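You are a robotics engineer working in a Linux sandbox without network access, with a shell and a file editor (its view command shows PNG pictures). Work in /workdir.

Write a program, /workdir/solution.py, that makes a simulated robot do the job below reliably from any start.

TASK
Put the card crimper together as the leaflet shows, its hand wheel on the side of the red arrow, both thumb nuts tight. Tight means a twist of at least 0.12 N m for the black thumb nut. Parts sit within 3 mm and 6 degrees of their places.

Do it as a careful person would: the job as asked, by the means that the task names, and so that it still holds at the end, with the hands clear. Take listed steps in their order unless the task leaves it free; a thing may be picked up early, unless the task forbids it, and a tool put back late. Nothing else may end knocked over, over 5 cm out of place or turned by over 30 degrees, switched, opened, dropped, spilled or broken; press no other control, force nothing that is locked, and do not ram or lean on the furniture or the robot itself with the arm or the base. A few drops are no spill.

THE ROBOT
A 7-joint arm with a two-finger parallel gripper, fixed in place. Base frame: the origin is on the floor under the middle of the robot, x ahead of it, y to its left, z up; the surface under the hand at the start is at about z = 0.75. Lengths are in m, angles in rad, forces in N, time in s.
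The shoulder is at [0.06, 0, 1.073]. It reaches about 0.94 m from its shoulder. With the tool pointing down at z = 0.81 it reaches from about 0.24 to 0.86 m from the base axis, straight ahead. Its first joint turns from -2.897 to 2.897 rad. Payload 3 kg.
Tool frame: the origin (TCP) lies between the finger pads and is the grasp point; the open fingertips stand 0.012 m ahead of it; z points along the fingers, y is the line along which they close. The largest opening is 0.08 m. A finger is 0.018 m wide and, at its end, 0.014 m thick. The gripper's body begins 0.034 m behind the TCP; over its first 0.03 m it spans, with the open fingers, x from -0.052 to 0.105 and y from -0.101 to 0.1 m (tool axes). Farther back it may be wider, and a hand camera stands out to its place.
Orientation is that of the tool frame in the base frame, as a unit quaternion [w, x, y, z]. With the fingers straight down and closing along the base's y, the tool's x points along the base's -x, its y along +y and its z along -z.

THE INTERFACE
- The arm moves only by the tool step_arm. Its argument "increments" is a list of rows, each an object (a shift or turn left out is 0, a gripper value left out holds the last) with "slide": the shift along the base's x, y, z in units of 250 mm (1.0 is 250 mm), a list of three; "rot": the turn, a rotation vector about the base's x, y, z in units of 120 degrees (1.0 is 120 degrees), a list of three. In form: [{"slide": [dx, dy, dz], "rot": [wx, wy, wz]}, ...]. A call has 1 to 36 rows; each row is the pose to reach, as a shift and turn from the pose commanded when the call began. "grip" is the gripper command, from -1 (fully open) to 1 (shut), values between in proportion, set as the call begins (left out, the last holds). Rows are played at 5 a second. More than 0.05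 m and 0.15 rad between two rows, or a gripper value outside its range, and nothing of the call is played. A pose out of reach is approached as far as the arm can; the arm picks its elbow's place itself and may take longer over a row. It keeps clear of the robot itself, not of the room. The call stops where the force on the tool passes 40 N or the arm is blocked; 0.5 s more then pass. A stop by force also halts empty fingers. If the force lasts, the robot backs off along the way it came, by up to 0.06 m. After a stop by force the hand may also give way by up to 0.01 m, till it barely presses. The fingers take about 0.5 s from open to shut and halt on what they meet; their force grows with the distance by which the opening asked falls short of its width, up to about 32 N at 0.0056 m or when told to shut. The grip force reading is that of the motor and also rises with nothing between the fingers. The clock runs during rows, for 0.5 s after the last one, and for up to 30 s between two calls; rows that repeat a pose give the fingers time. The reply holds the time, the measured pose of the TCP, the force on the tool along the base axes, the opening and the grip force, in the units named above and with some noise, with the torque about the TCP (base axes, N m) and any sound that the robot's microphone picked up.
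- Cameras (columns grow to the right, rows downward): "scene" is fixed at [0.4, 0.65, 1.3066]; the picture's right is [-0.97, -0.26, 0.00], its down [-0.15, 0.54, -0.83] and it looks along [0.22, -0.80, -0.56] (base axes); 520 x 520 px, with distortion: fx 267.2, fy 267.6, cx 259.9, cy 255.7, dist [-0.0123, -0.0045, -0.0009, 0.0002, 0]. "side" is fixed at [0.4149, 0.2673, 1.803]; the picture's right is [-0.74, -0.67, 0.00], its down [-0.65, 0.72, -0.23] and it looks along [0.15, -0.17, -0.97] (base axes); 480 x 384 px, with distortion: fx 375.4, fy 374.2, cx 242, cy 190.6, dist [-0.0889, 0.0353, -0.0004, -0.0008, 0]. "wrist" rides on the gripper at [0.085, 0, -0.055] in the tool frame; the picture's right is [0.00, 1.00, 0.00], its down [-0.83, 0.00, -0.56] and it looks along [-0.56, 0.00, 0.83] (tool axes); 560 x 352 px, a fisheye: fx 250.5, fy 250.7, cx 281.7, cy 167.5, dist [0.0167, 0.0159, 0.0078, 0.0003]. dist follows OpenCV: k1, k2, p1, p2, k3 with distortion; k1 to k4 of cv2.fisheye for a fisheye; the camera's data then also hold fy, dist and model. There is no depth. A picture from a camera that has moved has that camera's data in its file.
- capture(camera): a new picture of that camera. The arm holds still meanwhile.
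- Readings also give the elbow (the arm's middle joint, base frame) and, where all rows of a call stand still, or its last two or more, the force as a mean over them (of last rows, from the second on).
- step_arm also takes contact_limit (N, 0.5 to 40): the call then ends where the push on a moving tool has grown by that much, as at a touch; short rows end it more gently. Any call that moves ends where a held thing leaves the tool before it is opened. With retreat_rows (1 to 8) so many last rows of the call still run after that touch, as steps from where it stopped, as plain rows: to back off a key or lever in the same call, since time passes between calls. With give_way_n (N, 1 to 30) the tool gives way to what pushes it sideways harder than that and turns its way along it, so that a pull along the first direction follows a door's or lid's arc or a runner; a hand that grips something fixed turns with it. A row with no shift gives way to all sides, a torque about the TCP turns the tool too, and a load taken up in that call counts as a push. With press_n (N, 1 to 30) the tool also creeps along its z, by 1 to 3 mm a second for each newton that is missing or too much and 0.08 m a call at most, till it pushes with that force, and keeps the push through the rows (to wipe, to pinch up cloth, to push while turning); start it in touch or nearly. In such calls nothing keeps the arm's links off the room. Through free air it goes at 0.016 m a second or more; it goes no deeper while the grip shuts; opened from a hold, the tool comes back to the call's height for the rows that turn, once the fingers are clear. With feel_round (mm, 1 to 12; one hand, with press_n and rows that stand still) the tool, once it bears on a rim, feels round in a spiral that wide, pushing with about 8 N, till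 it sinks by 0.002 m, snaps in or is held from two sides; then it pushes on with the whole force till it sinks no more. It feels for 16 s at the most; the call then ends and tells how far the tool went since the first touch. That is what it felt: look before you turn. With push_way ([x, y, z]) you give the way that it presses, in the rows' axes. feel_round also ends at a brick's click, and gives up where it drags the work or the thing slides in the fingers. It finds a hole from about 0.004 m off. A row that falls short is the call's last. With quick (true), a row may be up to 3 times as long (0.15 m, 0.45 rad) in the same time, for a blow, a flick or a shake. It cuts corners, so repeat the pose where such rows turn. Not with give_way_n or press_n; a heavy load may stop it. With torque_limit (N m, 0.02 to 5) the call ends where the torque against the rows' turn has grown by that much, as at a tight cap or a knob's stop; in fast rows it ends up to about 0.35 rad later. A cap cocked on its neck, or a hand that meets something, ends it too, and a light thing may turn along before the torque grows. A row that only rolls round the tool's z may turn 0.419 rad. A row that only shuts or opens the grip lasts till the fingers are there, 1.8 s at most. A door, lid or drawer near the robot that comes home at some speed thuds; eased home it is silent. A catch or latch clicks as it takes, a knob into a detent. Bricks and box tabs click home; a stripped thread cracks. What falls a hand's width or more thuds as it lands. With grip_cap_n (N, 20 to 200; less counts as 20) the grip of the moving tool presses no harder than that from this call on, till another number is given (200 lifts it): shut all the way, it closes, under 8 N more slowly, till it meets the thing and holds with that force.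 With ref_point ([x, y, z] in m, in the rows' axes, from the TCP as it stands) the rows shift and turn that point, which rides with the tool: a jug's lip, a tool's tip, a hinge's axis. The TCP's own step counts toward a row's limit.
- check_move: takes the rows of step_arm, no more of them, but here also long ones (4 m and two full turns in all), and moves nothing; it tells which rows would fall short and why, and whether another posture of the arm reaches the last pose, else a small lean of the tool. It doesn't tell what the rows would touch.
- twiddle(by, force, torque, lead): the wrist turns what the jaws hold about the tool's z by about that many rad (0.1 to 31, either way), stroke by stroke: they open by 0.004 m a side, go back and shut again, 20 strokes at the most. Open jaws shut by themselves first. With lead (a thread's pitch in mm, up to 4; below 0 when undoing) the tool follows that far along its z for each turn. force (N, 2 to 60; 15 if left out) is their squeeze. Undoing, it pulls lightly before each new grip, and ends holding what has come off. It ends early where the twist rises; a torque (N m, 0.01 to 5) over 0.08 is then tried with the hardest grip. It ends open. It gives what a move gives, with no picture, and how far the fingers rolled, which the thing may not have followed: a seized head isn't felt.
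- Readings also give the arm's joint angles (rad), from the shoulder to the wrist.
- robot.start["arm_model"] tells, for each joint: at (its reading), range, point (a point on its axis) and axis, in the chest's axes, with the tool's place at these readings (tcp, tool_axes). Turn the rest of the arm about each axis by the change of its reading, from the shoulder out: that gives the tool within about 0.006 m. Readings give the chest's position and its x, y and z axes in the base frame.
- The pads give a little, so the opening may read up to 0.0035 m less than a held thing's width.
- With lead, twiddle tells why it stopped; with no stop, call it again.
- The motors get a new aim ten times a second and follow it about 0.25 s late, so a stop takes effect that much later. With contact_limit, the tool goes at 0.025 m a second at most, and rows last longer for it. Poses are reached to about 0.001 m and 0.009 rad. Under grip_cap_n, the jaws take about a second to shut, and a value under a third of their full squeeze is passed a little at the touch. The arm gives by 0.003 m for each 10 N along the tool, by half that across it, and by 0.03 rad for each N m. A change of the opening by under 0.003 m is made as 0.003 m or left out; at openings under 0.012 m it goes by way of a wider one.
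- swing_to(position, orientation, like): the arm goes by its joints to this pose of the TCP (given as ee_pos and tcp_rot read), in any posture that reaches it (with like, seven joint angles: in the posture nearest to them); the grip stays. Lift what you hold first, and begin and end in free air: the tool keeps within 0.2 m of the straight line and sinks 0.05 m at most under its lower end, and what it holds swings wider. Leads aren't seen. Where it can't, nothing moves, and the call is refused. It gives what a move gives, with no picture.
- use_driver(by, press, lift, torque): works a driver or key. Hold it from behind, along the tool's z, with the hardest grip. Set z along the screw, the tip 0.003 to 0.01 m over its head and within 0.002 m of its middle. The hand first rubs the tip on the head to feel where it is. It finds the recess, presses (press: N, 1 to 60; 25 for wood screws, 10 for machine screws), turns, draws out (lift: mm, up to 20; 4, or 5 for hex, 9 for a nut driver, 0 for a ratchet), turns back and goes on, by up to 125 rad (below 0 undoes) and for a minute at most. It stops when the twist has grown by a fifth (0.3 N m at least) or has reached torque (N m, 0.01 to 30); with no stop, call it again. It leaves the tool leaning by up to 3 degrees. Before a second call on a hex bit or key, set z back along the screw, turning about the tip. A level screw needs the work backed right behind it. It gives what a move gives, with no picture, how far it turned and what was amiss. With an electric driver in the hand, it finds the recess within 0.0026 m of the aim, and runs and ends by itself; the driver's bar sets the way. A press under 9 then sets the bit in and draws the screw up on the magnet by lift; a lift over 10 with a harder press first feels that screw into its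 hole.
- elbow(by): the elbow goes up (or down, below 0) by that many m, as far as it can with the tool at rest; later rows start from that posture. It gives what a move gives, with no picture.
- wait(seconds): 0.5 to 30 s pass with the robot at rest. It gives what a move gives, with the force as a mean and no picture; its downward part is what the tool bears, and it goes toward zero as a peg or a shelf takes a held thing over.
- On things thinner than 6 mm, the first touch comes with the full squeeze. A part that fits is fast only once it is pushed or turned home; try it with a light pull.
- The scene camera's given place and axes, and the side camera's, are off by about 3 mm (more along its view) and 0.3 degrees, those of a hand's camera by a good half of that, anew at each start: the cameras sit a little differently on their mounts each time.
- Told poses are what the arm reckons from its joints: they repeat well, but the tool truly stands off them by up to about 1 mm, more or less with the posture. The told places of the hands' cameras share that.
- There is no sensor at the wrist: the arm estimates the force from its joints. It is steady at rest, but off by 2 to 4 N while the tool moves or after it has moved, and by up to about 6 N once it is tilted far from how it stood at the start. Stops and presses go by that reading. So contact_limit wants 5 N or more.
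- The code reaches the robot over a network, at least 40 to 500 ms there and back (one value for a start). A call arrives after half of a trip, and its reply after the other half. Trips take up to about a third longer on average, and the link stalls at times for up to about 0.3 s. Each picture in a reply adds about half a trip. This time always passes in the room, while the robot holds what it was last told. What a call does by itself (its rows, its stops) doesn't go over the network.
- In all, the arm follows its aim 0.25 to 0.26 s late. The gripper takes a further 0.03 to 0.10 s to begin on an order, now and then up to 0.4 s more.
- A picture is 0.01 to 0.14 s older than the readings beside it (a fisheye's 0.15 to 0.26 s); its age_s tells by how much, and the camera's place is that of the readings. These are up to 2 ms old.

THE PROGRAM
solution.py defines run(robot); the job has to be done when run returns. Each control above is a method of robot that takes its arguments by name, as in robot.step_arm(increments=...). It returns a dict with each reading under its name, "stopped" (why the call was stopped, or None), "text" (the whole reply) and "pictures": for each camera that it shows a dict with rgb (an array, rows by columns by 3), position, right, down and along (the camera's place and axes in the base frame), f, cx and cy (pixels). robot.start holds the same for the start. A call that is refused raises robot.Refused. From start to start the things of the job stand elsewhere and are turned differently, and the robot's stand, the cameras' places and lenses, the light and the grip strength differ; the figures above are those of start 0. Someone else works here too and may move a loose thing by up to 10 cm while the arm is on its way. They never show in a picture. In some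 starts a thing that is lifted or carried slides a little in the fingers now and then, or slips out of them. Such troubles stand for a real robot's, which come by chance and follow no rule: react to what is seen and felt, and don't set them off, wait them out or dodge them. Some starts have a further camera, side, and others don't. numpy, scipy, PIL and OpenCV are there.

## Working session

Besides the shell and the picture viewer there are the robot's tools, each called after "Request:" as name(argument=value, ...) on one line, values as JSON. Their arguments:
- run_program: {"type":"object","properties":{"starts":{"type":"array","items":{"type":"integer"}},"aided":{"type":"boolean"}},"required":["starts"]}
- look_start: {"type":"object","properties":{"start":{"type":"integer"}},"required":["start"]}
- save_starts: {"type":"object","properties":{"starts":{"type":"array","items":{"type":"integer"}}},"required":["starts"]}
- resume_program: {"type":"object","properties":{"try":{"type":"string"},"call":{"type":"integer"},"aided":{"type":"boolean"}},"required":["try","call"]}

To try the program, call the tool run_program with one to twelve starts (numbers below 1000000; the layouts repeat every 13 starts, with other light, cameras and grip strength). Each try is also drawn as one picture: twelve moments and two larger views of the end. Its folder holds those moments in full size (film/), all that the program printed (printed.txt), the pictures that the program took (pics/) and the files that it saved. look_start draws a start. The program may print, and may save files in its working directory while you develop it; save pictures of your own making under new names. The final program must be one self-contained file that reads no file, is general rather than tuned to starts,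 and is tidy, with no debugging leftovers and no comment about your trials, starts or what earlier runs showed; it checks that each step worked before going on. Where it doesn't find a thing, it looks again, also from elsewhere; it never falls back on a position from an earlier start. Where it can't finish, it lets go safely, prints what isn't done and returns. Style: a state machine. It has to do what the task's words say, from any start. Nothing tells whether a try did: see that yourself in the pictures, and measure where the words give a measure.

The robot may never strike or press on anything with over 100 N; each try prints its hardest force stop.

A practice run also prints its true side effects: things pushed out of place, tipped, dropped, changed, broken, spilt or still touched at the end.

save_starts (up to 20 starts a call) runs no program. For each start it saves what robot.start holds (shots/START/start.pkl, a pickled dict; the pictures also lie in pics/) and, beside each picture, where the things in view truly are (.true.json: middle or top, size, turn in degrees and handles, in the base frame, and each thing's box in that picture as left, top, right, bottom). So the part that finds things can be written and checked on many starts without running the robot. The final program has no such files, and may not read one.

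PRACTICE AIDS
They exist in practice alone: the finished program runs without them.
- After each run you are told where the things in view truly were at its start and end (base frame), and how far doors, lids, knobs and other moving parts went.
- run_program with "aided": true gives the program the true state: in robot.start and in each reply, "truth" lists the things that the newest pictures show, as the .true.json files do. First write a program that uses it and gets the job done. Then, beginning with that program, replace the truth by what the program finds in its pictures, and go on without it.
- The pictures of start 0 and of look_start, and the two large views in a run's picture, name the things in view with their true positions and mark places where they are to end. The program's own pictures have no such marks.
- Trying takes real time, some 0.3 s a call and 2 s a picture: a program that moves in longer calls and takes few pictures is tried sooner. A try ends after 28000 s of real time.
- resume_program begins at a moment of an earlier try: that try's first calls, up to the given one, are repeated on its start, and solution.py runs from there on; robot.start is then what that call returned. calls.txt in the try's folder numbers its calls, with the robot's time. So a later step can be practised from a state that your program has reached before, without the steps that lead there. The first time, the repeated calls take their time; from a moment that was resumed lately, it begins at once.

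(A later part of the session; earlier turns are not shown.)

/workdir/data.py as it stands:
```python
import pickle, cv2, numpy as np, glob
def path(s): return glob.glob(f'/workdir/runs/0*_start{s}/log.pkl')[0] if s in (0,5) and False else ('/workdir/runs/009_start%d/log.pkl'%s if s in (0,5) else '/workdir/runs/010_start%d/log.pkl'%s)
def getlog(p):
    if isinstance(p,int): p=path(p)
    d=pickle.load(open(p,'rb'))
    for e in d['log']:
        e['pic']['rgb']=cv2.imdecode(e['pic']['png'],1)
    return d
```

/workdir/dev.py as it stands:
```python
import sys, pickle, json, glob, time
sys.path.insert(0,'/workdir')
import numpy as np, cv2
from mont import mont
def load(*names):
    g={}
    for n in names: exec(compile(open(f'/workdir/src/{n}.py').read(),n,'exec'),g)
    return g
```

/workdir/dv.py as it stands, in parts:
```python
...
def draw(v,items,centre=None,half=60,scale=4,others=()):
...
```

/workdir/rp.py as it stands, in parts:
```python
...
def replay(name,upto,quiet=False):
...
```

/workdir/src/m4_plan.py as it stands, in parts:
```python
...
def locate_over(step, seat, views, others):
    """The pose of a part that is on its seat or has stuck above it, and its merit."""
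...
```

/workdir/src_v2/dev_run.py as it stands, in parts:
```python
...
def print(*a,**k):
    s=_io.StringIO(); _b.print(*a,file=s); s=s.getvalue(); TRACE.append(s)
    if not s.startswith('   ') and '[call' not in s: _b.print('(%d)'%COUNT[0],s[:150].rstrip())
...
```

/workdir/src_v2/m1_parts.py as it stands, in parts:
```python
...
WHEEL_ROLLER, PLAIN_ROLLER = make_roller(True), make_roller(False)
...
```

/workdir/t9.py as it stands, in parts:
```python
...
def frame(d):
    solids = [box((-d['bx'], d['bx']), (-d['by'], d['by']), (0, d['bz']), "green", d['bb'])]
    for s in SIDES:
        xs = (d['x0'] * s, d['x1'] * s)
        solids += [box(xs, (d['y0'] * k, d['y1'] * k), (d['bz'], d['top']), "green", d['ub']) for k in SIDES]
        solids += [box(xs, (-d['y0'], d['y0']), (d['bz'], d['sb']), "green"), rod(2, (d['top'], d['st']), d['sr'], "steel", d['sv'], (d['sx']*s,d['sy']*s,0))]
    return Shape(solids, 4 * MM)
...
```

```bash
cd /workdir && cat src/m4_plan.py src/dev_run.py rp.py tr.py lg.py; ls runs
```

```text
# ----------------------------------------------------------------------------
# The steps of the leaflet, and how to hold each part
# ----------------------------------------------------------------------------

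RELEASE = 9 * MM
EASY_REACH = 0.775
NO_MOVE = (np.inf, None, None, None)


class Grasp:
    """The tool's pose in a part's axes, the width between the pads, and how awkward it is."""

    def __init__(self, pose, width, cost):
        self.pose, self.width, self.cost = pose, width * MM, cost


def top_grasps(width, yaws, pitches, heights, rolls=(0,), shifts=(0,)):
    """Grasps from above; of each list, the first value is the best one."""
    grasps = []
    for yaw, pitch, height, roll, shift in itertools.product(yaws, pitches, heights, rolls, shifts):
        lean = turn(roll * DEG * X)
        cost = (abs(pitch - pitches[0]) + abs(roll)) / 40 + abs(height - heights[0]) / 6 + abs(shift) / 15
        grasps.append(Grasp(Pose(lean @ (shift, 0, height) * MM, lean @ tool_axes(yaw * DEG, pitch * DEG)), width, cost))
    return grasps


def spins(axis, degrees):
    return [Pose(R=turn(axis * angle * DEG)) for angle in degrees]


class Step:
    """A part, its seat in the frame, how far above the seat it comes free,
    the turns that leave it the same, and the grasps with which it can be put in."""

    def __init__(self, name, kind, seat, rise, turns, grasps):
        self.name, self.kind, self.seat, self.rise = name, kind, Pose(seat), rise * MM
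        self.turns, self.grasps = turns, grasps
        self.slack = (1.3 if kind is BLOCK_KIND else 2.5) * MM


def leaflet_steps():
    rolls = (0, -7, 7, -14, 14, -22, 22, -30, 30)
    by_body = top_grasps(36, (0, 180), (0, 12, 24, 36, -12), (3, 7), rolls, (0, -10, 10, -20, 20))
    by_flanges = top_grasps(23, (90, 270), (0, 10, 20, -10), (13, 15))
    across = top_grasps(56, (0, 180), (0, 12, 24, -12), (3, 6, 9), (0,), (0, -15, 15, -30, 30))
    by_rim = top_grasps(27, range(0, 360, 15), (0,), (7, 9, 11))
    either_way = spins(Z, (0, 180))
    steps = [Step("the hand wheel roller", WHEEL_KIND, Z * 43.6 * MM, 76.4, spins(X, rolls), by_body),
             Step("the plain roller", PLAIN_KIND, Z * 79.8 * MM, 40.2,
                  [a @ b for a in either_way for b in spins(X, rolls)], by_body)]
    steps += [Step("a brass block", BLOCK_KIND, np.array([70 * s, 0, 101]) * MM, 16, either_way, by_flanges)
              for s in SIDES]
    steps += [Step("the bridge", BRIDGE_KIND, Z * 121 * MM, 25, either_way, across)]
    steps += [Step("a thumb nut", NUT_KIND, stud_place(s) + Z * 134.5 * MM, 15, spins(Z, range(0, 360, 30)), by_rim)
              for s in SIDES]
    return steps


BY_PRONG = [Grasp(spin @ Pose((70 * MM, -18 * MM, height * MM), tool_axes(yaw * DEG, pitch * DEG)), 16, abs(pitch) / 40)
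            for spin in spins(Z, (0, 180)) for yaw in (90, 270) for pitch in (0, 10, -10) for height in (100, 104)]


def upright(thing):
    """Turns a round part about its own axis, which can't be seen, so that its top is up."""
    x, _, z = thing.pose.R.T
    if thing.kind in (WHEEL_KIND, PLAIN_KIND):
        y = unit(np.cross(Z, x))
        thing.pose = Pose(thing.pose.p, np.array([x, y, np.cross(x, y)]).T)
    elif thing.kind is NUT_KIND and abs(z[2]) < 0.999:
        x = unit(np.cross(Z, z))
        thing.pose = Pose(thing.pose.p, np.array([x, np.cross(z, x), z]).T)


def misfit(part, seat):
    """The shift of a part from its seat, and its lean."""
    axes = (0,) if part.kind in (WHEEL_KIND, PLAIN_KIND) else (2,) if part.kind is NUT_KIND else (0, 2)
    return part.pose.p - seat.p, max(angle_between(part.pose.R[:, k], seat.R[:, k]) for k in axes)


def locate_over(step, seat, views, others):
    """The pose of a part that is on its seat or has stuck above it, and its merit."""
    shape = step.kind.shape
    heights = np.outer(np.arange(0, step.rise + 6 * MM, 2 * MM), Z)
    leans = [seat.twisted(np.r_[0, 0, 0, np.cross(Z, seat.R[:, 0]) * lean * DEG]) for lean in range(-24, 25, 6)]
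    tries = [(max(scores), pose.shifted(heights[np.argmax(scores)])) for pose in leans
             for scores in [agreement(shape, pose, views, others, heights, 1 * MM)]]
    results = []
    for start, bonus in ((seat, 0.05), (max(tries, key=lambda t: t[0])[1], 0)):
        pose, found = fit(shape, start, views, others, spreads(3, 3, 3, 3, 3, 3))
        results.append((pose, merit(shape, pose, views, others, found) + bonus))
    print('   over', [round(r[1], 2) for r in results])
    return max(results, key=lambda result: result[1])


def pinches(kind):
    """Where a part can be pinched, in its own axes: the middle and the width
    in mm, the line along which the fingers close, and a cost."""
    if kind is NUT_KIND:
        return [(2.5 * Z, 27, spin.R[:, 0], 0) for spin in spins(Z, range(0, 180, 15))] + [(0 * Z, 17, Z, 0.5)]
    if kind is BLOCK_KIND:
        return [(6.5 * Z, 23, X, 0), (6.5 * Z, 18.6, Y, 0.2), (0 * Z, 30, Z, 0.5)]
    if kind is BRIDGE_KIND:
        return [(shift * X, 56, Y, abs(shift) / 25) for shift in range(-60, 61, 15)]
    return [(shift * X, 36, spin.R[:, 1], abs(shift) / 15)
            for shift in range(-45, 46, 15) for spin in spins(X, range(-30, 31, 10))]


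def slanted_grasps(part):
    """Grasps about every line through the part that is level enough, at every slant."""
    grasps = []
    pitches = range(-40, 61, 5 if part.kind.small else 10)
    for (middle, width, axis, cost), sign in itertools.product(pinches(part.kind), SIDES):
        y = part.pose.R @ axis * sign
        if abs(y[2]) < 0.55:
            x = unit(np.cross(y, -Z))
            for pitch, lift in itertools.product(pitches, (0, 3, 6, 8)):
                R = np.array([x, y, np.cross(x, y)]).T @ turn(pitch * DEG * Y)
                tool = Pose(part.pose @ (middle * MM) + (lift * Z - 3 * R[:, 2]) * MM, R)
                grasps.append(Grasp(part.pose.inv @ tool, width, cost + lift / 8 + abs(pitch) / 100 + 2 * abs(y[2])))
    return grasps


def attitudes(part, hinge):
    """How a part that is pinched along the hinge can be set down: pairs of a cost and an
    orientation. A fallen one is righted (by half, if it is overturned) or left as it lies."""
    level = unit(hinge * [1, 1, 0])
    R = shortest_turn(hinge, level) @ part.pose.R
    tilt = np.arctan2(np.cross(R[:, 2], Z) @ level, R[2, 2])
    overturned = abs(tilt) > 120 * DEG
    leans = (0,) if not part.kind.small else (0, 8, 16, 24) if part.kind is NUT_KIND and not overturned else (0, 5, 10)
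    turns = [(lean / 15, tilt - np.sign(tilt) * (90 * overturned + lean) * DEG) for lean in leans]
    if abs(R[:, 2] @ level) > 0.7:
        turns = []
    return [(cost, turn(level * angle) @ R) for cost, angle in turns + [(6, 0)]]


class Planner:
    """Chooses tool poses that the arm reaches and at which the hand touches nothing."""

    PLAYS = np.array([16, 10, 6]) * MM

    def __init__(self, kinematics, world):
        self.kinematics, self.world = kinematics, world

    @staticmethod
    def crowding(tool, gaps, relief):
        """0 where the hand has room to spare, more where it is tight, inf where it would touch."""
        tips = tool @ np.vstack([finger_skin(round(gap, 3)) for gap in gaps])
        body = tool @ HAND_BODY_SKIN
        cost = 0.0
        for points, margins in ((tips, (3, 2, 1)), (body, (12, 5, 2))):
            cost += next((c for c, m in zip((0, 0.4, 1.2), margins) if relief.headroom(points, m * MM) > 0), np.inf)
            if np.isinf(cost):
                break
        return cost

    def strains(self, tools, headway):
        """The arm's strain at each tool pose or so far above it, whichever is more."""
        return np.maximum(*(self.kinematics.solve([t.shifted(up * Z) for t in tools])[1] for up in (0, headway)))

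    def picks(self, part, grasps):
        """Yields the grasps that can be taken: cost, grasp and opening, the best first."""
        tools = [part.pose @ grasp.pose for grasp in grasps]
        around, bare = self.world.relief(part.pose.p), self.world.relief(part.pose.p, part)
        costs = self.strains(tools, 0.05) + [grasp.cost for grasp in grasps]
        queue = sorted((cost, k, None) for k, cost in enumerate(costs) if np.isfinite(cost))
        while queue:
            cost, k, opening = heapq.heappop(queue)
            if opening:
                yield cost, grasps[k], opening
            elif np.isfinite(self.crowding(tools[k], [grasps[k].width], bare)):
                tight, opening = min((self.crowding(tools[k], [gap], around) + 0.3 * rank, gap)
                                     for rank, gap in enumerate(grasps[k].width + self.PLAYS))
                if np.isfinite(tight):
                    heapq.heappush(queue, (cost + tight, k, opening))

    def best_move(self, picks, goals_for, relief, headway, best=NO_MOVE):
        """The best pick together with a goal for the part: (cost, grasp, opening, goal)."""
        for cost, grasp, opening in picks:
            if cost >= best[0]:
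                break
            goals = [(c, goal) for c, goal in goals_for(grasp) if cost + c < best[0]]
            if not goals:
                continue
            tools = [goal @ grasp.pose for _, goal in goals]
            totals = cost + self.strains(tools, headway) + [c for c, _ in goals]
            for k in np.argsort(totals):
                if totals[k] >= best[0]:
                    break
                total = totals[k] + self.crowding(tools[k], [grasp.width, grasp.width + RELEASE], relief)
                if total < best[0]:
                    best = (total, grasp, opening, goals[k][1])
        return best

    def assembly(self, part, step):
        """How to take the part and put it on its seat in one go."""
        seat = self.world.frame.pose @ step.seat

        def goals_for(grasp):
            goals = [seat @ spin for spin in step.turns]
            return [(abs((goal @ grasp.pose).R[2, 1]) * 4, goal) for goal in goals]

        return self.best_move(self.picks(part, step.grasps), goals_for,
                              self.world.relief(seat.p, part), step.rise + 0.04)

    def free_places(self, part, shunned):
        """Flat, roomy places on the table or a board, clear of the shunned ones: for each
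        of the best, the turns about the vertical with which the part fits there."""
        world = self.world
        relief = world.relief(without=part)
        row = np.array([thing.pose.p for thing in [world.frame] + world.boards])
        places = np.vstack([lattice(0.02, 8, [0]) + centre for centre in row])
        places[:, 2] = relief.top(places, 0)
        reach = np.linalg.norm((places - self.kinematics.shoulder)[:, :2], axis=1)
        good = (places[:, 2] < TABLE_Z + 0.01) & (reach > 0.36) & (reach < 0.74)
        good &= np.linalg.norm(places[:, None] - row, axis=2).min(1) < 0.17
        for centre, radius in shunned:
            good &= np.linalg.norm(places - centre, axis=1) > radius
        places, reach, turns = places[good], reach[good], spins(Z, range(0, 360, 30))
        footprint = (part.shape.skin @ part.pose.R.T)[::len(part.shape.skin) // 80] * (1.4 if part.kind.small else 1)
        covered = places[:, None, None] + np.array([spin @ footprint for spin in turns])
        fits = np.all(np.abs([relief.top(covered, r) - places[:, 2:, None] for r in (0, 0.016)]) < 1 * MM, (0, 3))
        cost = np.linalg.norm(places - part.pose.p, axis=1) * 3 + 12 * np.maximum(np.abs(reach - 0.56) - 0.1, 0)
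        cost += sum(np.minimum(relief.top(places, r) - places[:, 2], 0.04) * 12 for r in (0.06, 0.09, 0.12))
        chosen = []
        for k in np.argsort(cost):
            if len(chosen) < 3 and fits[k].any() and all(np.linalg.norm(places[k] - p) > 0.06 for p, _ in chosen):
                chosen.append((places[k], list(itertools.compress(turns, fits[k]))))
        return chosen

    def shifting(self, part, shunned):
        """How to take a part that is fallen, far off or in the way, and set it down better."""
        picks = self.picks(part, slanted_grasps(part))
        best = NO_MOVE
        for place, turns in self.free_places(part, shunned):

            def goals_for(grasp):
                goals = []
                for cost, R in attitudes(part, (part.pose @ grasp.pose).R[:, 1]):
                    if (R @ grasp.pose.R)[2, 2] < -0.5:
                        lowest = (part.shape.skin @ R[2]).min()
                        goals += [(cost, Pose(place - lowest * Z, spin.R @ R)) for spin in turns]
                return goals

            picks, anew = itertools.tee(picks)
            best = self.best_move(anew, goals_for, self.world.relief(place, part), 0.05, best)
        return best

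    def haul(self):
        """A short, free shift that brings the frame's far stud well within reach; None if it is there."""
        frame, hub = self.world.frame, self.kinematics.shoulder
        studs = frame.pose @ [stud_place(side) for side in SIDES]
        relief = self.world.relief(without=frame)
        base = frame.pose @ FRAME.solids[0].skin(0.01)
        inward = unit((hub - frame.pose.p) * [1, 1, 0])
        if np.linalg.norm((studs - hub)[:, :2], axis=1).max() > EASY_REACH:
            for length, spin in itertools.product((0.04, 0.03, 0.02), spins(Z, (0, 15, -15, 30, -30))):
                shift = spin @ inward * length
                if relief.top(np.linspace(base, base + shift, 5)[1:], 4 * MM).max() < TABLE_Z + 1 * MM:
                    return shift
        return None

    def viewpoint(self, place, distance, yaw, pitch, relief, hiders=()):
        """A tool pose from which the camera looks at the place, as near the wish as may be."""
        bearing = heading(place - self.kinematics.shoulder)
        tools, costs = [], []
        for farther, aside, lower in itertools.product((0, 0.03, 0.06, 0.1), (0, 1, -1, 2, -2, 3, -3), (0, 1, -1, 2, -2, 3)):
            axes = tool_axes(bearing + (yaw + 15 * aside) * DEG, (pitch - 10 * lower) * DEG) @ CAMERA_MOUNT.R
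            tools.append(Pose(place - (distance + farther) * axes[:, 2], axes) @ CAMERA_MOUNT.inv)
            costs.append(farther * 12 + abs(aside) * 0.4 + abs(lower) * 0.3)
        costs = costs + self.kinematics.solve(tools)[1]
        best = (np.inf, None)
        for k in np.argsort(costs):
            if costs[k] >= best[0]:
                break
            if relief.headroom(tools[k] @ np.vstack([HAND_BODY_SKIN, finger_skin(WIDE_OPEN)]), 14 * MM) > 0:
                eye = tools[k] @ CAMERA_MOUNT.p
                sight = place + lattice(8 * MM, 1, [4 * MM]) - eye
                hidden = sum(np.mean(t.shape.cast(t.pose.inv @ eye, unit(sight) @ t.pose.R)[0]
                                     < np.linalg.norm(sight, axis=1)) for t in hiders)
                best = min(best, (costs[k] + 4 * hidden, tools[k]), key=lambda b: b[0])
        return best[1]



import sys as _sys, io as _io, builtins as _b, pickle as _pickle, time as _time, traceback as _tb
np.set_printoptions(precision=2,suppress=True,linewidth=200,legacy='1.25')
LOG=dict(calls=[],marks=[],fits=[])
TRACE=[]
def print(*a,**k):
    s=_io.StringIO(); _b.print(*a,file=s); s=s.getvalue(); TRACE.append(s)
    if not s.startswith('   ') and '[call' not in s: _b.print('(%d)'%COUNT[0],s[:150].rstrip())
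class LogRobot:
    def __init__(s, robot):
        s.r=robot; s.Refused=robot.Refused; s.start=robot.start; s.n=0
        LOG['start']=s.pack(robot.start)
    def pack(s,r):
        r=dict(r)
        if r.get('pictures'):
            p=dict(r['pictures']['wrist']); p['png']=cv2.imencode('.png',p.pop('rgb'))[1]; r['pictures']={'wrist':p}
        return r
    def __getattr__(s,name):
        f=getattr(s.r,name)
        def g(**kw):
            s.n+=1; COUNT[0]=s.n
            try: r=f(**kw)
            except s.Refused as e:
                LOG['calls'].append((name,kw,str(e))); raise
            LOG['calls'].append((name,kw,s.pack(r)))
            if 't' in r: COUNT[1]=r['t']
            snd=[l for l in r['text'].splitlines() if 'sound' in l.lower() or 'heard' in l.lower()]
            if snd or (r['stopped'] and 'contact_limit' not in kw and name!='twiddle') or 'press_n' in kw: print('   [%d %s]'%(s.n,name),r['stopped'],snd,{k:v for k,v in r.items() if k not in('pictures','truth','text','stopped','elbow','chest position','chest axes','tcp_rot','ee_pos','t','joint angles','gripper_force')})
            return r
        return g
COUNT=[0,0]; T0=_time.process_time()
def STATE(job,state):
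    print('%s [call %d, t %.0f, cpu %.0f]'%(state.__name__.upper(),COUNT[0],COUNT[1],_time.process_time()-T0),job.arm.joints.round(2) if state.__name__ in('pick','align','insert') else '')
_fit=fit
SHAPES={id(v):k for k,v in list(globals().items()) if isinstance(v,Shape)}
def fit(shape,pose,views,*a,**k):
    p,f=_fit(shape,pose,views,*a,**k)
    LOG['fits'].append((COUNT[0],SHAPES.get(id(shape)),p.p,p.R,f,[(v.n,v.eye.p,v.eye.R) for v in views]))
    return p,f
_look=Job.look
def _l(self):
    v=_look(self); v.n=COUNT[0]; return v
Job.look=_l
_run=run
def run(robot):
    try: _run(LogRobot(robot))
    except Exception: _tb.print_exc(file=_sys.stdout)
    finally:
        _pickle.dump(LOG,open('log.pkl','wb'))
        open('trace.txt','w').write(''.join(TRACE))
from dev import *
import builtins
G=load('m0_geom','m1_parts','m2_vision','m2b_find','m2c_world','m3_arm','m4_plan','m5_job'); globals().update(G)
np.set_printoptions(precision=3,suppress=True,linewidth=200,legacy='1.25')
from dv import draw
from lg import unpack
class Stop(Exception): pass
class Replay:
    class Refused(Exception): pass
    def __init__(s,name,upto):
        s.d=pickle.load(open(f'/workdir/runs/{name}/log.pkl','rb')); s.start=unpack(s.d['start']); s.n=0; s.upto=upto
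    def __getattr__(s,name):
        def g(**kw):
            if s.n>=s.upto: raise Stop()
            C=s.d['calls']
            if name=='capture':
                while C[s.n][0]!='capture':
                    s.n+=1
                    if not isinstance(C[s.n-1][2],str): s.job.arm.reading=C[s.n-1][2]
            elif C[s.n][0]=='capture': return s.job.arm.reading
            s.n+=1; r=C[s.n-1][2]
            if isinstance(r,str): raise s.Refused(r)
            return unpack(r)
        return g
def replay(name,upto,quiet=False):
    r=Replay(name,upto); J=Job(r); r.job=J; J.V={}
    G['STATE']=lambda j,s: None if quiet else builtins.print(s.__name__.upper(),r.n)
    G['print']=(lambda *a,**k:None) if quiet else builtins.print
    def look():
        rep=r.capture(camera='wrist'); p=rep['pictures']['wrist']
        v=View(J.camera,p,J.arm.pose.p,J.arm.gap); v.raw=p['rgb']; v.n=r.n; v.truth=rep.get('truth'); J.V[r.n]=v; return v
    J.look=look
    try: J.run()
    except Stop: pass
    G['print']=builtins.print
    return J
def reliefpic(rel,tools=(),scale=1):
    im=cv2.applyColorMap(np.clip((rel.height-0.75)*255/0.12,0,255).astype(np.uint8),cv2.COLORMAP_TURBO)
    for pts in tools:
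        for i,j in rel.cells(pts): im[i,j]=255
    return cv2.resize(im[::-1,::-1].copy(),None,fx=scale,fy=scale,interpolation=cv2.INTER_NEAREST)
from lg import *
import sys
L=Log(sys.argv[1])
NAME={'WHEEL_ROLLER':'hand wheel roller','PLAIN_ROLLER':'plain roller','BRIDGE':'crimper bridge','BLOCK':'brass pressure block','NUT':'black thumb nut'}
want=sys.argv[2]; lo,hi=int(sys.argv[3]),int(sys.argv[4])
for n,v in L.V.items():
    if lo<=n<=hi:
        print(n,[(t['centre'],t['yaw'],t['tilt']) for t in v.truth if t['name']==NAME[want]])
from dv import *
def unpack(r):
    r=dict(r)
    if r.get('pictures'):
        p=dict(r['pictures']['wrist']); p['rgb']=cv2.imdecode(p['png'],1); r['pictures']={'wrist':p}
    return r
class Log:
    def __init__(s,name):
        s.d=pickle.load(open(glob.glob(f'/workdir/runs/{name}/log.pkl')[0],'rb'))
        s.cam=Camera(unpack(s.d['start'])['pictures']['wrist']); s.V={}; last=s.d['start']; s.R={}
        for n,(name,kw,r) in enumerate(s.d['calls'],1):
            if isinstance(r,str): continue
            if name=='capture':
                p=unpack(r)['pictures']['wrist']; v=View(s.cam,p,last['ee_pos'],last['finger_gap']); v.raw=p['rgb']; v.n=n; v.truth=r.get('truth'); s.V[n]=v
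            elif 'ee_pos' in r: last=r; s.R[n]=r
        s.fits=s.d['fits']
        for f in s.fits[::-1]:
            n,p,R=f[5][0]
            if np.linalg.norm(p)>0.3: s.cam.mount=s.V[n].tool.inv@Pose(p,R); break
    def show(s,f,k=-1,half=(140,88),scale=2,centre=True):
        n,p,R=f[5][k]; v=s.V[n]
        if np.linalg.norm(p)<0.3: v=v.in_hand()
        im=draw(v,[(G[f[1]],Pose(f[2],f[3]))],f[2] if centre else None,half,scale)
        cv2.putText(im,'%d %s %.2f'%(n,f[1],f[4]),(5,15),0,0.5,(0,255,255),1)
        return im
002_start4
003_start4
004_start3
005_start4
006_start0
007_start3
008_start6
009_start0
009_start5
010_start1
010_start10
010_start11
010_start12
010_start2
010_start3
010_start4
010_start6
010_start7
010_start8
010_start9
011_start0
011_start12
011_start4
011_start5
011_start7
011_start8
012_start6
013_start6
014_start0
014_start6
015_start1
015_start3
015_start4
015_start5
017_start3
017_start5
018_start10
018_start11
018_start12
018_start2
018_start7
018_start8
018_start9
```

```bash
cd /workdir && python3 tr.py 018_start10 WHEEL_ROLLER 55 110; sed -n 1,140p runs/018_start10/trace.txt | cut -c1-200
```

```text
55 [([0.63, 0.13, 0.932], 91.0, 0)]
57 [([0.459, 0.126, 0.932], 91.0, 0)]
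60 [([0.545, 0.127, 0.876], 91.0, 0)]
71 [([0.545, 0.127, 0.794], 91.0, 0)]
73 [([0.545, 0.127, 0.794], 91.0, 0)]
76 [([0.545, 0.127, 0.794], 91.0, 0)]
78 [([0.545, 0.127, 0.794], 91.0, 0)]
80 [([0.545, 0.127, 0.794], 91.0, 0)]
87 [([0.46, 0.126, 0.933], 91.0, 0)]
89 [([0.63, 0.13, 0.933], 91.0, 1)]
92 [([0.545, 0.128, 0.875], 91.0, 1)]
102 [([0.545, 0.128, 0.794], 91.0, 0)]
104 [([0.545, 0.128, 0.794], 91.0, 0)]
107 [([0.545, 0.128, 0.794], 91.0, 0)]
109 [([0.545, 0.128, 0.794], 91.0, 0)]
SWEEP [call 0, t 0, cpu 0] 
    frame 0.79 [543.56 116.12 751.55]
OVERVIEW [call 13, t 24, cpu 2] 
CALIBRATE [call 30, t 51, cpu 3] 
   found 0.81234056 0.8404693259000527 mount [-1.8   0.75  2.14 -0.29  0.98  0.3 ]
    bridge 0.73 [ 701.69 -138.07  769.83]
    hand wheel roller 0.73 [716.75 424.62 782.12]
    plain roller 0.39 [ 192.49 -160.86  765.61]
    plain roller 0.34 [823.05 150.05 773.08]
    plain roller 0.32 [811.77 165.   785.31]
    plain roller 0.76 [631.2  429.52 783.9 ]
    brass block 0.49 [ 763.26 -113.33  763.23]
    brass block 0.59 [ 586.62 -136.96  772.44]
    thumb nut 0.87 [ 620.57 -188.56  765.32]
    thumb nut 0.79 [638.98 -21.75 758.9 ]
    board 0.57 [ 661.17 -138.6   749.89]
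    board 0.46 [672.1  416.48 749.66]
   fittings [0.11 0.11 0.23 0.65]
   fittings [0.05 1.25 0.09 0.13]
HAUL [call 39, t 72, cpu 38] 
CHOOSE [call 39, t 72, cpu 38] 
EXAMINE [call 39, t 72, cpu 38] 
   examine hand wheel roller 0.77 [714.99 423.92 784.54] [-0. -0.  1.]
   plan 2.48 False [20.  0.  3.] [ 0.  0. -1.] 0.052000000000000005 [0.54 0.12 0.79]
PICK [call 45, t 117, cpu 44] [ 0.53  0.91  0.06  1.07 -0.1   1.23 -0.68]
   last look 0.71 [-0.64  0.3   0.55 -5.2   0.39  0.24]
   gap 0.0353 [-1.4 -1.4  1.4]
ALIGN [call 52, t 135, cpu 44] [ 0.5   1.03  0.09  1.11 -0.09  1.   -0.91]
   hold 0 [0.64 0.6  0.61] [ 0.42  0.17 -0.17 -0.02  1.5  -2.63]
   hold 0 [0.6  0.57 0.57] [-0.02 -0.02 -0.07 -0.   -0.28  1.25]
   frame 0.78 [ 0.33 -0.39  0.16 -2.5   0.57  0.02]
   hold 0 [0.62 0.59 0.6 ] [-0.03  0.03 -0.04  0.02 -0.94 -0.49]
   frame 0.74 [-0.04 -0.07  0.03 -0.9   0.    0.21]
INSERT [call 60, t 156, cpu 47] [ 0.85  0.23 -0.56  2.39  0.22  0.57  1.66]
   lowered False 28.2 [ 0.7  1.8 -4.3]
   lowered True 0.8 [-0.1 -0.8 -5.1]
RELEASE [call 65, t 174, cpu 47] 
VERIFY [call 67, t 180, cpu 47] 
   frame 0.79 [-0.2   0.69 -0.06  1.87  0.23 -0.48]
   over [0.84, 0.79]
   verify 0.84 [-0.5  -1.55  3.06] 2.2
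verify: the hand wheel roller is not home
EXAMINE [call 73, t 191, cpu 47] 
   examine hand wheel roller 0.77 [545.06 116.48 792.71] [-0.1  0.   1. ]
   plan 2.14 False [-20.   0.   3.] [ 0.  0. -1.] 0.052000000000000005 [0.54 0.12 0.79]
PICK [call 78, t 202, cpu 51] [ 0.61  0.04 -0.4   2.41 -0.06  0.77 -0.68]
   last look 0.48 [-0.14  0.26  0.24  8.24  0.08 -1.55]
   gap 0.0353 [-1.1  0.   0.2]
ALIGN [call 85, t 220, cpu 52] [ 0.52  0.32 -0.3   2.41  0.23  0.43 -1.56]
   hold 1 [0.5  0.58 0.58] [-0.15  0.43 -1.65 -0.18  8.89 -9.82]
   hold 0 [0.59 0.55 0.34] [-0.    0.   -0.05  0.   -0.08  0.34]
   frame 0.78 [ 0.14  0.32 -0.51  2.25 -2.08  0.56]
   hold 0 [0.66 0.61 0.57] [ 0.03 -0.02  0.    0.01  0.54  0.35]
   frame 0.77 [-0.11  0.04  0.02  0.99  0.47 -0.67]
INSERT [call 92, t 234, cpu 53] [ 0.56  0.19 -0.35  2.42  0.15  0.54 -1.5 ]
   lowered False 28.2 [ 1.   0.  -3.4]
   lowered True 1.8 [-0.7  0.8 -2. ]
RELEASE [call 97, t 252, cpu 53] 
VERIFY [call 99, t 258, cpu 53] 
   frame 0.79 [-0.02 -0.13  0.55 -1.43  2.29  2.83]
   over [0.84, 0.79]
   verify 0.84 [-0.56 -1.42  3.75] 2.8
verify: the hand wheel roller is not home
EXAMINE [call 104, t 269, cpu 54] 
   examine hand wheel roller 0.78 [544.89 116.5  794.3 ] [-0.  0.  1.]
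   plan 2.14 False [-20.   0.   3.] [ 0.  0. -1.] 0.052000000000000005 [0.54 0.12 0.79]
PICK [call 109, t 280, cpu 58] [ 0.51  0.03 -0.3   2.42 -0.07  0.76 -0.67]
   last look 0.58 [ 0.14 -0.96  0.17 -6.1  -0.09 -3.88]
   gap 0.0353 [-0.7  1.7  0.4]
ALIGN [call 116, t 298, cpu 58] [ 0.46  0.31 -0.24  2.41  0.14  0.43 -1.48]
   hold 0 [0.52 0.51 0.44] [-0.42  0.36 -0.05  0.02  0.04 -2.57]
   hold 0 [0.57 0.55 0.54] [-0.91  0.08 -0.06  0.02 -0.41 -2.77]
   frame 0.8 [-0.15  0.01 -0.22  1.37 -1.05 -1.92]
   hold 0 [0.58 0.56 0.55] [-0.06  0.   -0.03  0.    0.14 -0.14]
   frame 0.78 [ 0.06  0.01 -0.03  0.82  0.11  0.43]
INSERT [call 123, t 312, cpu 60] [ 0.49  0.17 -0.28  2.43  0.08  0.54 -1.44]
   lowered False 28.1 [ 1.1 -0.3 -1.8]
   lowered True 1.3 [ 1.   0.3 -2.1]
RELEASE [call 128, t 330, cpu 60] 
VERIFY [call 130, t 336, cpu 60] 
   frame 0.79 [ 0.23 -0.16  0.29 -2.16  0.89  1.85]
   over [0.83, 0.78]
   verify 0.83 [-0.31  0.07  3.78] 3.0
verify: the hand wheel roller is not home
EXAMINE [call 135, t 348, cpu 60] 
   examine hand wheel roller 0.75 [545.98 117.98 792.67] [0.37 0.01 0.93]
   plan 2.14 False [-20.   0.   3.] [ 0.  0. -1.] 0.052000000000000005 [0.54 0.12 0.79]
PICK [call 140, t 359, cpu 64] [ 0.42  0.03 -0.2   2.42 -0.07  0.76 -0.68]
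   last look 0.51 [-0.34  1.03  0.22  9.7   0.14 -4.87]
   gap 0.0355 [ 0.6  0.1 -0.4]
ALIGN [call 147, t 377, cpu 65] [ 0.32  0.31 -0.11  2.41  0.09  0.43 -1.45]
   hold 1 [0.4  0.56 0.41] [ 0.54  0.38 -2.24  0.03  0.43 -1.92]
   hold 0 [0.6  0.58 0.58] [ 0.02  0.09 -0.01  0.01  0.97 -2.65]
   frame 0.8 [ 0.27  0.36 -0.62  1.34 -1.04 -1.42]
   hold 0 [0.6  0.57 0.57] [ 0.04 -0.07 -0.03  0.01  0.16  1.13]
   frame 0.76 [-0.14 -0.02  0.    0.03 -0.47 -1.75]
INSERT [call 154, t 390, cpu 66] [ 0.36  0.18 -0.15  2.42  0.07  0.55 -1.43]
   lowered True 33.1 [-1.4 -0.1 -4.3]
   [157 step_arm] stopped in row 3: it sank and bears again, or is held from two sides; the commanded pose is now the measured one [] {'wrist_force': [0.4, -1.5, -4.8], 'mean force': [-1.08, -0.54, 1.
   felt [ -1.07  -1.34   1.95   2.3  -12.86  -4.48]
RELEASE [call 157, t 407, cpu 66] 
VERIFY [call 159, t 413, cpu 66] 
   frame 0.79 [-0.71 -0.39  0.59 -1.63  0.4  -5.66]
   over [0.84, 0.79]
   verify 0.84 [-0.36 -1.96  2.98] 1.8
verify: the hand wheel roller is not home
EXAMINE [call 164, t 424, cpu 66] 
   examine hand wheel roller 0.75 [544.66 116.24 793.13] [-0.29 -0.    0.96]
   plan 2.14 False [-20.   0.   3.] [ 0.  0. -1.] 0.052000000000000005 [0.54 0.12 0.79]
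PICK [call 169, t 435, cpu 70] [ 0.31  0.03 -0.1   2.42 -0.08  0.76 -0.67]
   last look 0.54 [-0.39  0.12  0.25  2.74  0.02 -7.92]
   gap 0.0353 [-0.1  0.6  1.5]
ALIGN [call 176, t 453, cpu 70] [ 0.34  0.3  -0.13  2.42  0.08  0.43 -1.44]
   hold 1 [0.52 0.58 0.57] [-0.25  0.43 -1.23 -0.07 10.69 -7.59]
   hold 0 [0.58 0.55 0.34] [-0.01  0.01 -0.02 -0.01 -0.64  0.1 ]
   frame 0.78 [-0.04 -0.11 -0.24  1.06 -2.08 -1.39]
   hold 0 [0.64 0.59 0.59] [-0.   -0.01 -0.01  0.01  0.52  0.17]
   frame 0.76 [ 0.08  0.15 -0.02  1.62  0.24  1.05]
INSERT [call 183, t 467, cpu 71] [ 0.31  0.17 -0.11  2.42  0.06  0.54 -1.42]
   lowered False 28.6 [ 0.   1.6 -3.7]
   lowered True 1.6 [ 0.5 -0.1 -3.8]
RELEASE [call 188, t 485, cpu 71] 
VERIFY [call 190, t 491, cpu 71] 
   frame 0.79 [-0.26 -0.05  0.28 -2.61  2.08  1.3 ]
   over [0.84, 0.79]
   verify 0.84 [ 0.03 -0.98  2.73] 2.0
verify: the hand wheel roller is not home
EXAMINE [call 195, t 502, cpu 72] 
   examine hand wheel roller 0.61 [545.69 116.44 792.53] [-0.37 -0.01  0.93]
   plan 2.33 False [-20.     0.37   2.98] [ 0.   -0.12 -0.99] 0.052000000000000005 [0.54 0.12 0.79]
PICK [call 200, t 514, cpu 76] [ 0.33  0.03 -0.12  2.42 -0.08  0.76 -0.67]
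   last look 0.61 [-0.37  1.52  0.2   9.69  0.11 -4.66]
   gap 0.0352 [0.2 0.1 0.2]
ALIGN [call 207, t 532, cpu 76] [ 0.34  0.3  -0.12  2.48  0.08  0.24 -1.43]
   hold 1 [0.36 0.55 0.54] [ 0.94  0.39 -2.38  0.03  7.13 -0.4 ]
   hold 0 [0.63 0.58 0.58] [ 0.04  0.08  0.03 -0.01  1.86 -2.53]
   frame 0.75 [-0.15  0.28  0.45  1.49  1.84  0.71]
   hold 1 [0.58 0.58 0.57] [ -0.37  -0.21  -0.5    0.02 -14.     5.22]
   frame 0.72 [ 0.04  0.16 -0.15  1.84 -0.66 -0.08]
INSERT [call 214, t 545, cpu 77] [ 0.38  0.18 -0.18  2.41  0.09  0.56 -1.44]
```

```bash
cd /workdir && cat dv.py && cat > t23.py <<'EOF'
from rp import *
J=replay('018_start10',73,True)
w=J.world
seat=w.frame.pose@J.seat
views=[J.V[71],J.V[73]]
pose,m=locate_over(J.step,seat,views,[w.frame])
print(pose.p*1000,seat.p*1000,m)
ims=[]
for v in views:
    ims.append(np.hstack([draw(v,[(WHEEL_ROLLER,p)],seat.p,(200,130),2) for p in (seat,pose)]))
cv2.imwrite('v/a.png',np.vstack(ims)[:,:,::-1] if False else np.vstack(ims))
EOF
OMP_NUM_THREADS=1 python3 t23.py
```

```text
from dev import *
from data import *
import os
G=load(*[n for n in('m0_geom','m1_parts','m2_vision','m2b_find','m2c_world','m3_arm') if os.path.exists(f'/workdir/src/{n}.py')]); globals().update(G)
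np.set_printoptions(precision=3,suppress=True,linewidth=200)
def getviews(s):
    d=getlog(s); cam=Camera(d['log'][0]['pic']); V=[]
    for e in d['log']:
        v=View(cam,e['pic'],e['reading']['ee_pos'],e['reading']['finger_gap']); v.tag=e['tag']; v.truth=e['truth']; v.raw=e['pic']['rgb']; v.n=e['n']; V.append(v)
    return cam,V
def truths(V,name):
    out=[]
    for v in V:
        for t in v.truth or []:
            if t['name']==name and not any(np.linalg.norm(np.array(o['centre'])-t['centre'])<0.004 for o in out): out.append(t)
    return out
def draw(v,items,centre=None,half=60,scale=4,others=()):
    im=cv2.resize(v.raw[...,::-1],None,fx=scale,fy=scale,interpolation=cv2.INTER_CUBIC)
    for shape,pose in items:
        p,px,n,_=v.outline(shape,pose,others)
        for q in px: cv2.circle(im,tuple(np.round(((q+0.5)*scale-0.5)*16).astype(int)),12 if scale>2 else 8,(255,0,255),-1,cv2.LINE_AA,4)
    if centre is not None:
        hx,hy=(half,half) if np.isscalar(half) else half
        c=(v.pixel(np.array(centre))+0.5)*scale
        im=cv2.getRectSubPix(im,(int(2*hx*scale),int(2*hy*scale)),(float(round(c[0]))+.5,float(round(c[1]))+.5))
    return im[::-1,::-1].copy()
   over [0.84, 0.79]
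[544.002 115.805 796.791] [544.503 117.353 793.734] 0.84006759659051
```

View /workdir/v/a.png

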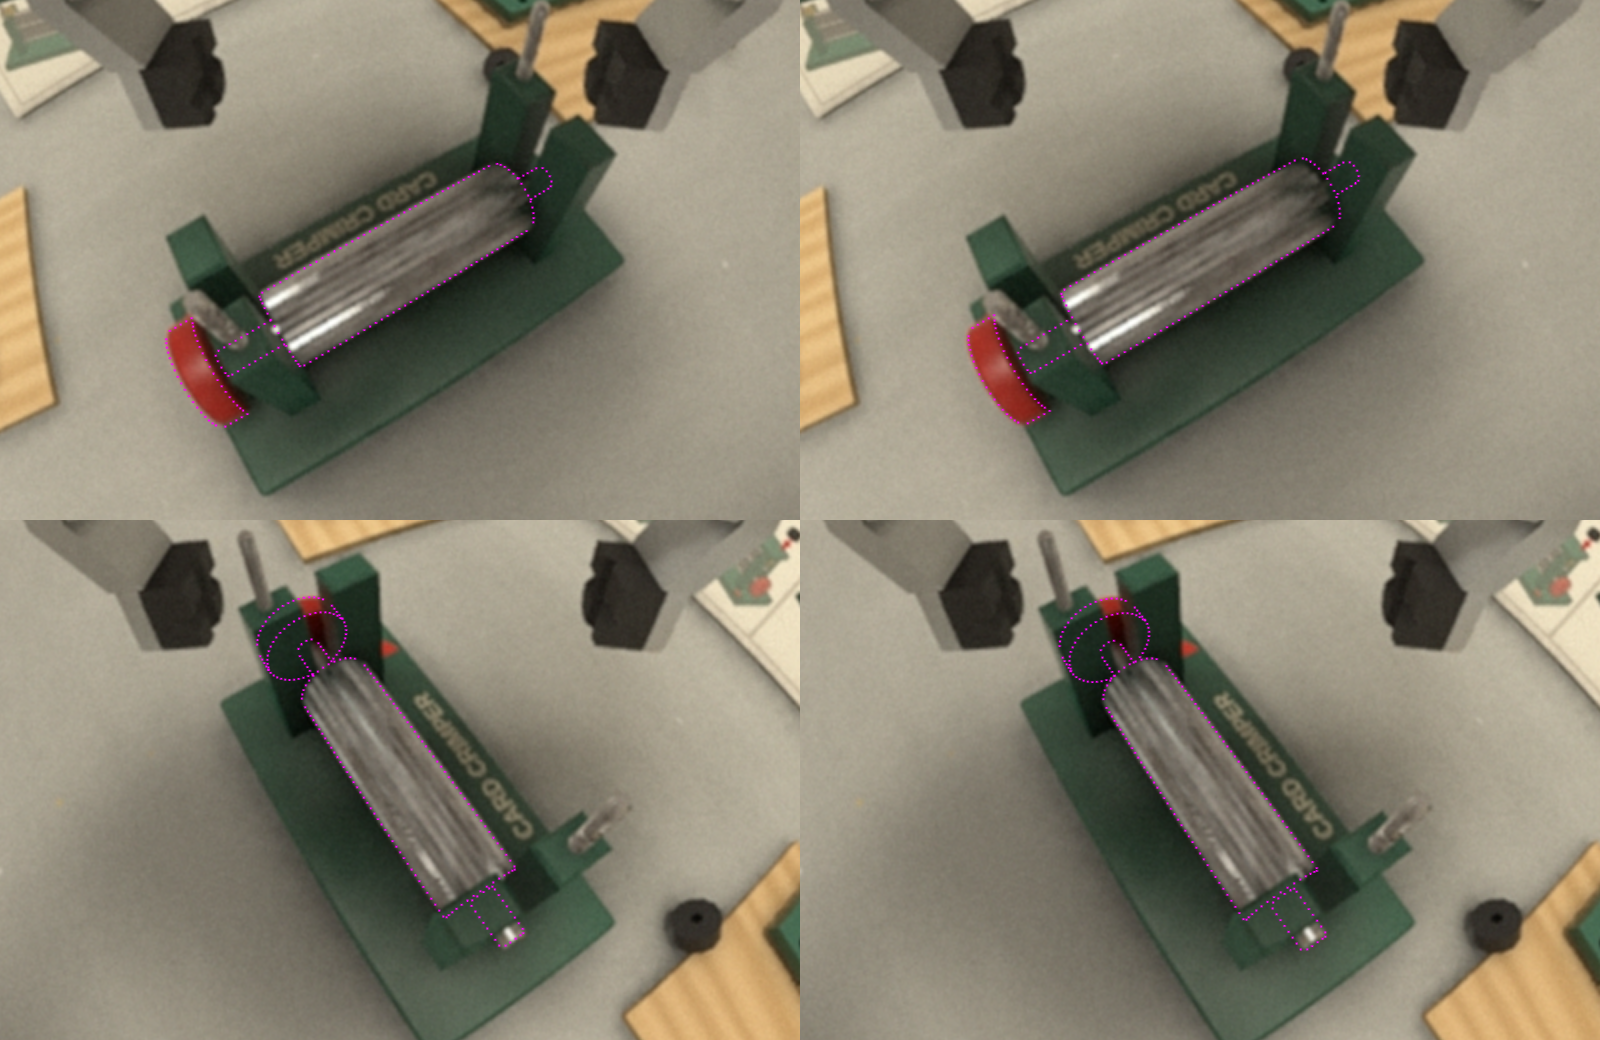

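```bash
cd /workdir && cat > st.py <<'EOF'
import sys,glob,re,collections
import numpy as np
D=collections.defaultdict(list)
for f in sorted(sum([glob.glob(f'runs/{p}*/trace.txt') for p in sys.argv[1:]],[])):
    kind=None
    for l in open(f):
        m=re.match(r'   examine (.*?) [01]\.\d+',l)
        if m: kind=m.group(1)
        m=re.match(r'   verify ([\d.]+) \[(.*?)\] ([\d.]+)',l)
        if m: D[kind].append([float(m.group(1))]+[float(x) for x in m.group(2).split()]+[float(m.group(3)),f.split('/')[1]])
for k,v in D.items():
    print(k,len(v))
    a=np.array([r[:5] for r in v])
    print('  merit',np.sort(a[:,0])[[0,1,2,len(a)//2,-1]])
    print('  xy',np.sort(np.hypot(a[:,1],a[:,2]))[::-1][:14].round(1))
    print('  z',np.sort(a[:,3])[::-1][:20].round(1),a[:,3].min())
    print('  lean',np.sort(a[:,4])[::-1][:14].round(1))
EOF
python3 st.py 014 015 017 018; grep -h "   frame" runs/018_start*/trace.txt | awk '{print $2}' | sort -n | uniq -c | head -30
```

```text
hand wheel roller 25
  merit [0.63 0.72 0.73 0.84 0.88]
  xy [2.  2.  1.7 1.6 1.6 1.6 1.5 1.4 1.4 1.2 1.  1.  1.  0.9]
  z [3.8 3.8 3.6 3.5 3.4 3.1 3.  3.  3.  2.7 2.5 1.9 1.8 1.2 1.  0.9 0.3 0.3
 0.3 0.2] -0.219
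  lean [3.  2.8 2.5 2.5 2.4 2.3 2.2 2.1 2.  1.8 1.8 1.4 1.3 0.8]
plain roller 14
  merit [0.63 0.64 0.64 0.7  0.78]
  xy [1.1 1.  1.  0.9 0.6 0.5 0.5 0.5 0.4 0.4 0.3 0.2 0.2 0.2]
  z [ 0.1  0.1  0.  -0.  -0.2 -0.2 -0.4 -0.4 -0.5 -0.7 -0.7 -0.8 -1.1 -1.4] -1.43
  lean [0.6 0.5 0.5 0.4 0.4 0.3 0.3 0.3 0.3 0.3 0.2 0.2 0.2 0.1]
brass block 29
  merit [0.56 0.6  0.61 0.7  0.8 ]
  xy [1.5 1.2 1.1 1.1 1.  1.  0.9 0.8 0.8 0.8 0.8 0.7 0.7 0.7]
  z [ 0.4 -0.1 -0.1 -0.1 -0.2 -0.3 -0.3 -0.3 -0.4 -0.4 -0.4 -0.4 -0.6 -0.6
 -0.8 -0.8 -0.9 -0.9 -1.1 -1.1] -2.21
  lean [5.7 4.6 3.6 3.1 3.  2.9 2.9 2.6 2.3 2.2 2.2 2.  2.  1.9]
bridge 17
  merit [0.68 0.69 0.7  0.77 0.82]
  xy [1.4 1.4 1.4 0.9 0.8 0.8 0.7 0.6 0.6 0.6 0.5 0.5 0.5 0.5]
  z [ 0.5  0.3  0.1  0.1 -0.1 -0.2 -0.2 -0.2 -0.2 -0.6 -0.9 -1.  -1.2 -1.2
 -1.4 -1.6 -2.2] -2.15
  lean [5.6 5.6 5.2 5.1 4.4 3.9 3.5 1.8 1.7 1.4 1.3 1.  0.9 0.9]
thumb nut 26
  merit [0.7  0.7  0.72 0.79 0.93]
  xy [1.1 0.9 0.8 0.8 0.8 0.7 0.7 0.6 0.6 0.6 0.5 0.5 0.5 0.5]
  z [ 1.1  0.9  0.8  0.7  0.7  0.7  0.7  0.6  0.5  0.4  0.4  0.4  0.4  0.4
  0.4  0.3  0.1  0.  -0.3 -0.3] -1.26
  lean [2.8 2.8 2.6 2.5 2.4 2.2 2.1 2.  1.8 1.8 1.6 1.3 1.2 1.2]
      3 0.13
      1 0.14
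      2 0.16
      3 0.17
      1 0.35
      1 0.37
      1 0.4
      1 0.41
      1 0.42
      1 0.43
      1 0.45
      5 0.47
      1 0.48
      3 0.49
      2 0.5
      1 0.51
      3 0.52
      2 0.53
      1 0.54
      2 0.55
      2 0.56
      4 0.57
      4 0.58
      4 0.59
      1 0.6
      4 0.61
      2 0.62
      6 0.64
      3 0.65
      7 0.66
```

```bash
cd /workdir && grep -n -B6 -A6 "   frame 0\.1" runs/018_start*/trace.txt | cut -c1-170 | head -90; grep -c "has moved" runs/01[4-8]*/trace.txt; grep -h "^   frame" runs/01[457]_start*/trace.txt | awk '{print $2}' | sort -n | uniq -c | head -20
```

```text
runs/018_start7/trace.txt-148-align: the frame has moved
runs/018_start7/trace.txt-149-RECOVER [call 230, t 466, cpu 105] 
runs/018_start7/trace.txt-150-SET_DOWN [call 232, t 470, cpu 105] 
runs/018_start7/trace.txt-151-RECOVER [call 237, t 480, cpu 105] 
runs/018_start7/trace.txt-152-OVERVIEW [call 239, t 486, cpu 105] 
runs/018_start7/trace.txt-153-   stayed 0.5752224893151425
runs/018_start7/trace.txt:154:    frame 0.17 [742.7  404.24 749.84]
runs/018_start7/trace.txt-155-    frame 0.53 [423.08 474.73 750.23]
runs/018_start7/trace.txt-156-    frame 0.52 [423.26 474.86 750.29]
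runs/018_start7/trace.txt:157:    frame 0.13 [704.95 365.29 750.2 ]
runs/018_start7/trace.txt:158:    frame 0.17 [763.23 378.42 750.1 ]
runs/018_start7/trace.txt-159-CALIBRATE [call 256, t 506, cpu 114] 
runs/018_start7/trace.txt-160-   found 0.81569713 0.7608026024527696 mount [ -2.07  -0.25   1.73  -3.91  -4.51 -16.9 ]
runs/018_start7/trace.txt-161-    bridge 0.71 [741.52 380.4  741.88]
runs/018_start7/trace.txt-162-    thumb nut 0.72 [610.19 326.   765.44]
runs/018_start7/trace.txt-163-    thumb nut 0.67 [734.9  269.89 763.69]
runs/018_start7/trace.txt-164-    board 0.54 [293.11 742.18 750.06]
--
runs/018_start7/trace.txt-180-align: the frame has moved
runs/018_start7/trace.txt-181-RECOVER [call 284, t 577, cpu 128] 
runs/018_start7/trace.txt-182-SET_DOWN [call 286, t 580, cpu 128] 
runs/018_start7/trace.txt-183-RECOVER [call 291, t 591, cpu 128] 
runs/018_start7/trace.txt-184-SWEEP [call 293, t 596, cpu 128] 
runs/018_start7/trace.txt-185-   stayed 0.49190572626892587
runs/018_start7/trace.txt:186:    frame 0.16 [743.19 411.34 750.01]
runs/018_start7/trace.txt-187-    frame 0.47 [421.41 473.26 750.28]
runs/018_start7/trace.txt-188-    frame 0.42 [422.17 473.16 750.44]
runs/018_start7/trace.txt:189:    frame 0.16 [743.78 410.56 749.95]
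runs/018_start7/trace.txt:190:    frame 0.17 [750.35 401.02 749.91]
runs/018_start7/trace.txt-191-OVERVIEW [call 306, t 616, cpu 136] 
runs/018_start7/trace.txt-192-CALIBRATE [call 323, t 642, cpu 136] 
runs/018_start7/trace.txt-193-   found 0.6436601 0.6655232291776009 mount [ -2.07  -0.25   1.73  -3.91  -4.51 -16.9 ]
runs/018_start7/trace.txt-194-    bridge 0.7 [723.46 372.63 771.13]
runs/018_start7/trace.txt-195-    thumb nut 0.82 [610.02 326.69 766.17]
runs/018_start7/trace.txt-196-    thumb nut 0.67 [732.75 271.88 764.22]
--
runs/018_start7/trace.txt-208-   gap 0.0558 [ 0.   0.4 -0.8]
runs/018_start7/trace.txt-209-   [347 step_arm] stopped in row 6: the held thing left the tool; the commanded pose is now the measured one [] {'wrist_force': [0.3, 0.5, -
runs/018_start7/trace.txt-210-pick: the bridge has slipped out
runs/018_start7/trace.txt-211-RECOVER [call 347, t 698, cpu 150] 
runs/018_start7/trace.txt-212-OVERVIEW [call 350, t 705, cpu 150] 
runs/018_start7/trace.txt-213-   stayed 0.5383405227334362
runs/018_start7/trace.txt:214:    frame 0.14 [738.55 408.19 749.95]
runs/018_start7/trace.txt-215-    frame 0.47 [423.76 474.31 750.39]
runs/018_start7/trace.txt-216-    frame 0.47 [423.88 475.57 750.51]
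runs/018_start7/trace.txt:217:    frame 0.13 [652.36 483.08 750.1 ]
runs/018_start7/trace.txt:218:    frame 0.13 [765.14 374.81 749.96]
runs/018_start7/trace.txt-219-CALIBRATE [call 367, t 725, cpu 159] 
runs/018_start7/trace.txt-220-   found 0.7974216 0.7659074917493555 mount [ -2.07  -0.25   1.73  -3.91  -4.51 -16.9 ]
runs/018_start7/trace.txt-221-    bridge 0.64 [740.41 378.21 746.42]
runs/018_start7/trace.txt-222-    bridge 0.6 [729.05 376.99 758.71]
runs/018_start7/trace.txt-223-    bridge 0.67 [725.54 372.59 769.6 ]
runs/018_start7/trace.txt-224-    thumb nut 0.64 [734.52 269.55 763.05]
runs/014_start0/trace.txt:0
runs/014_start6/trace.txt:1
runs/015_start1/trace.txt:0
runs/015_start3/trace.txt:0
runs/015_start4/trace.txt:0
runs/015_start5/trace.txt:0
runs/017_start3/trace.txt:0
runs/017_start5/trace.txt:0
runs/018_start10/trace.txt:0
runs/018_start11/trace.txt:0
runs/018_start12/trace.txt:0
runs/018_start2/trace.txt:1
runs/018_start7/trace.txt:3
runs/018_start8/trace.txt:1
runs/018_start9/trace.txt:0
      1 0.42
      1 0.46
      1 0.48
      2 0.5
      2 0.51
      3 0.52
      1 0.53
      1 0.55
      1 0.56
      1 0.57
      3 0.58
      2 0.59
      2 0.6
      1 0.61
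      2 0.62
      2 0.63
      4 0.65
      3 0.66
      3 0.67
      6 0.68
```

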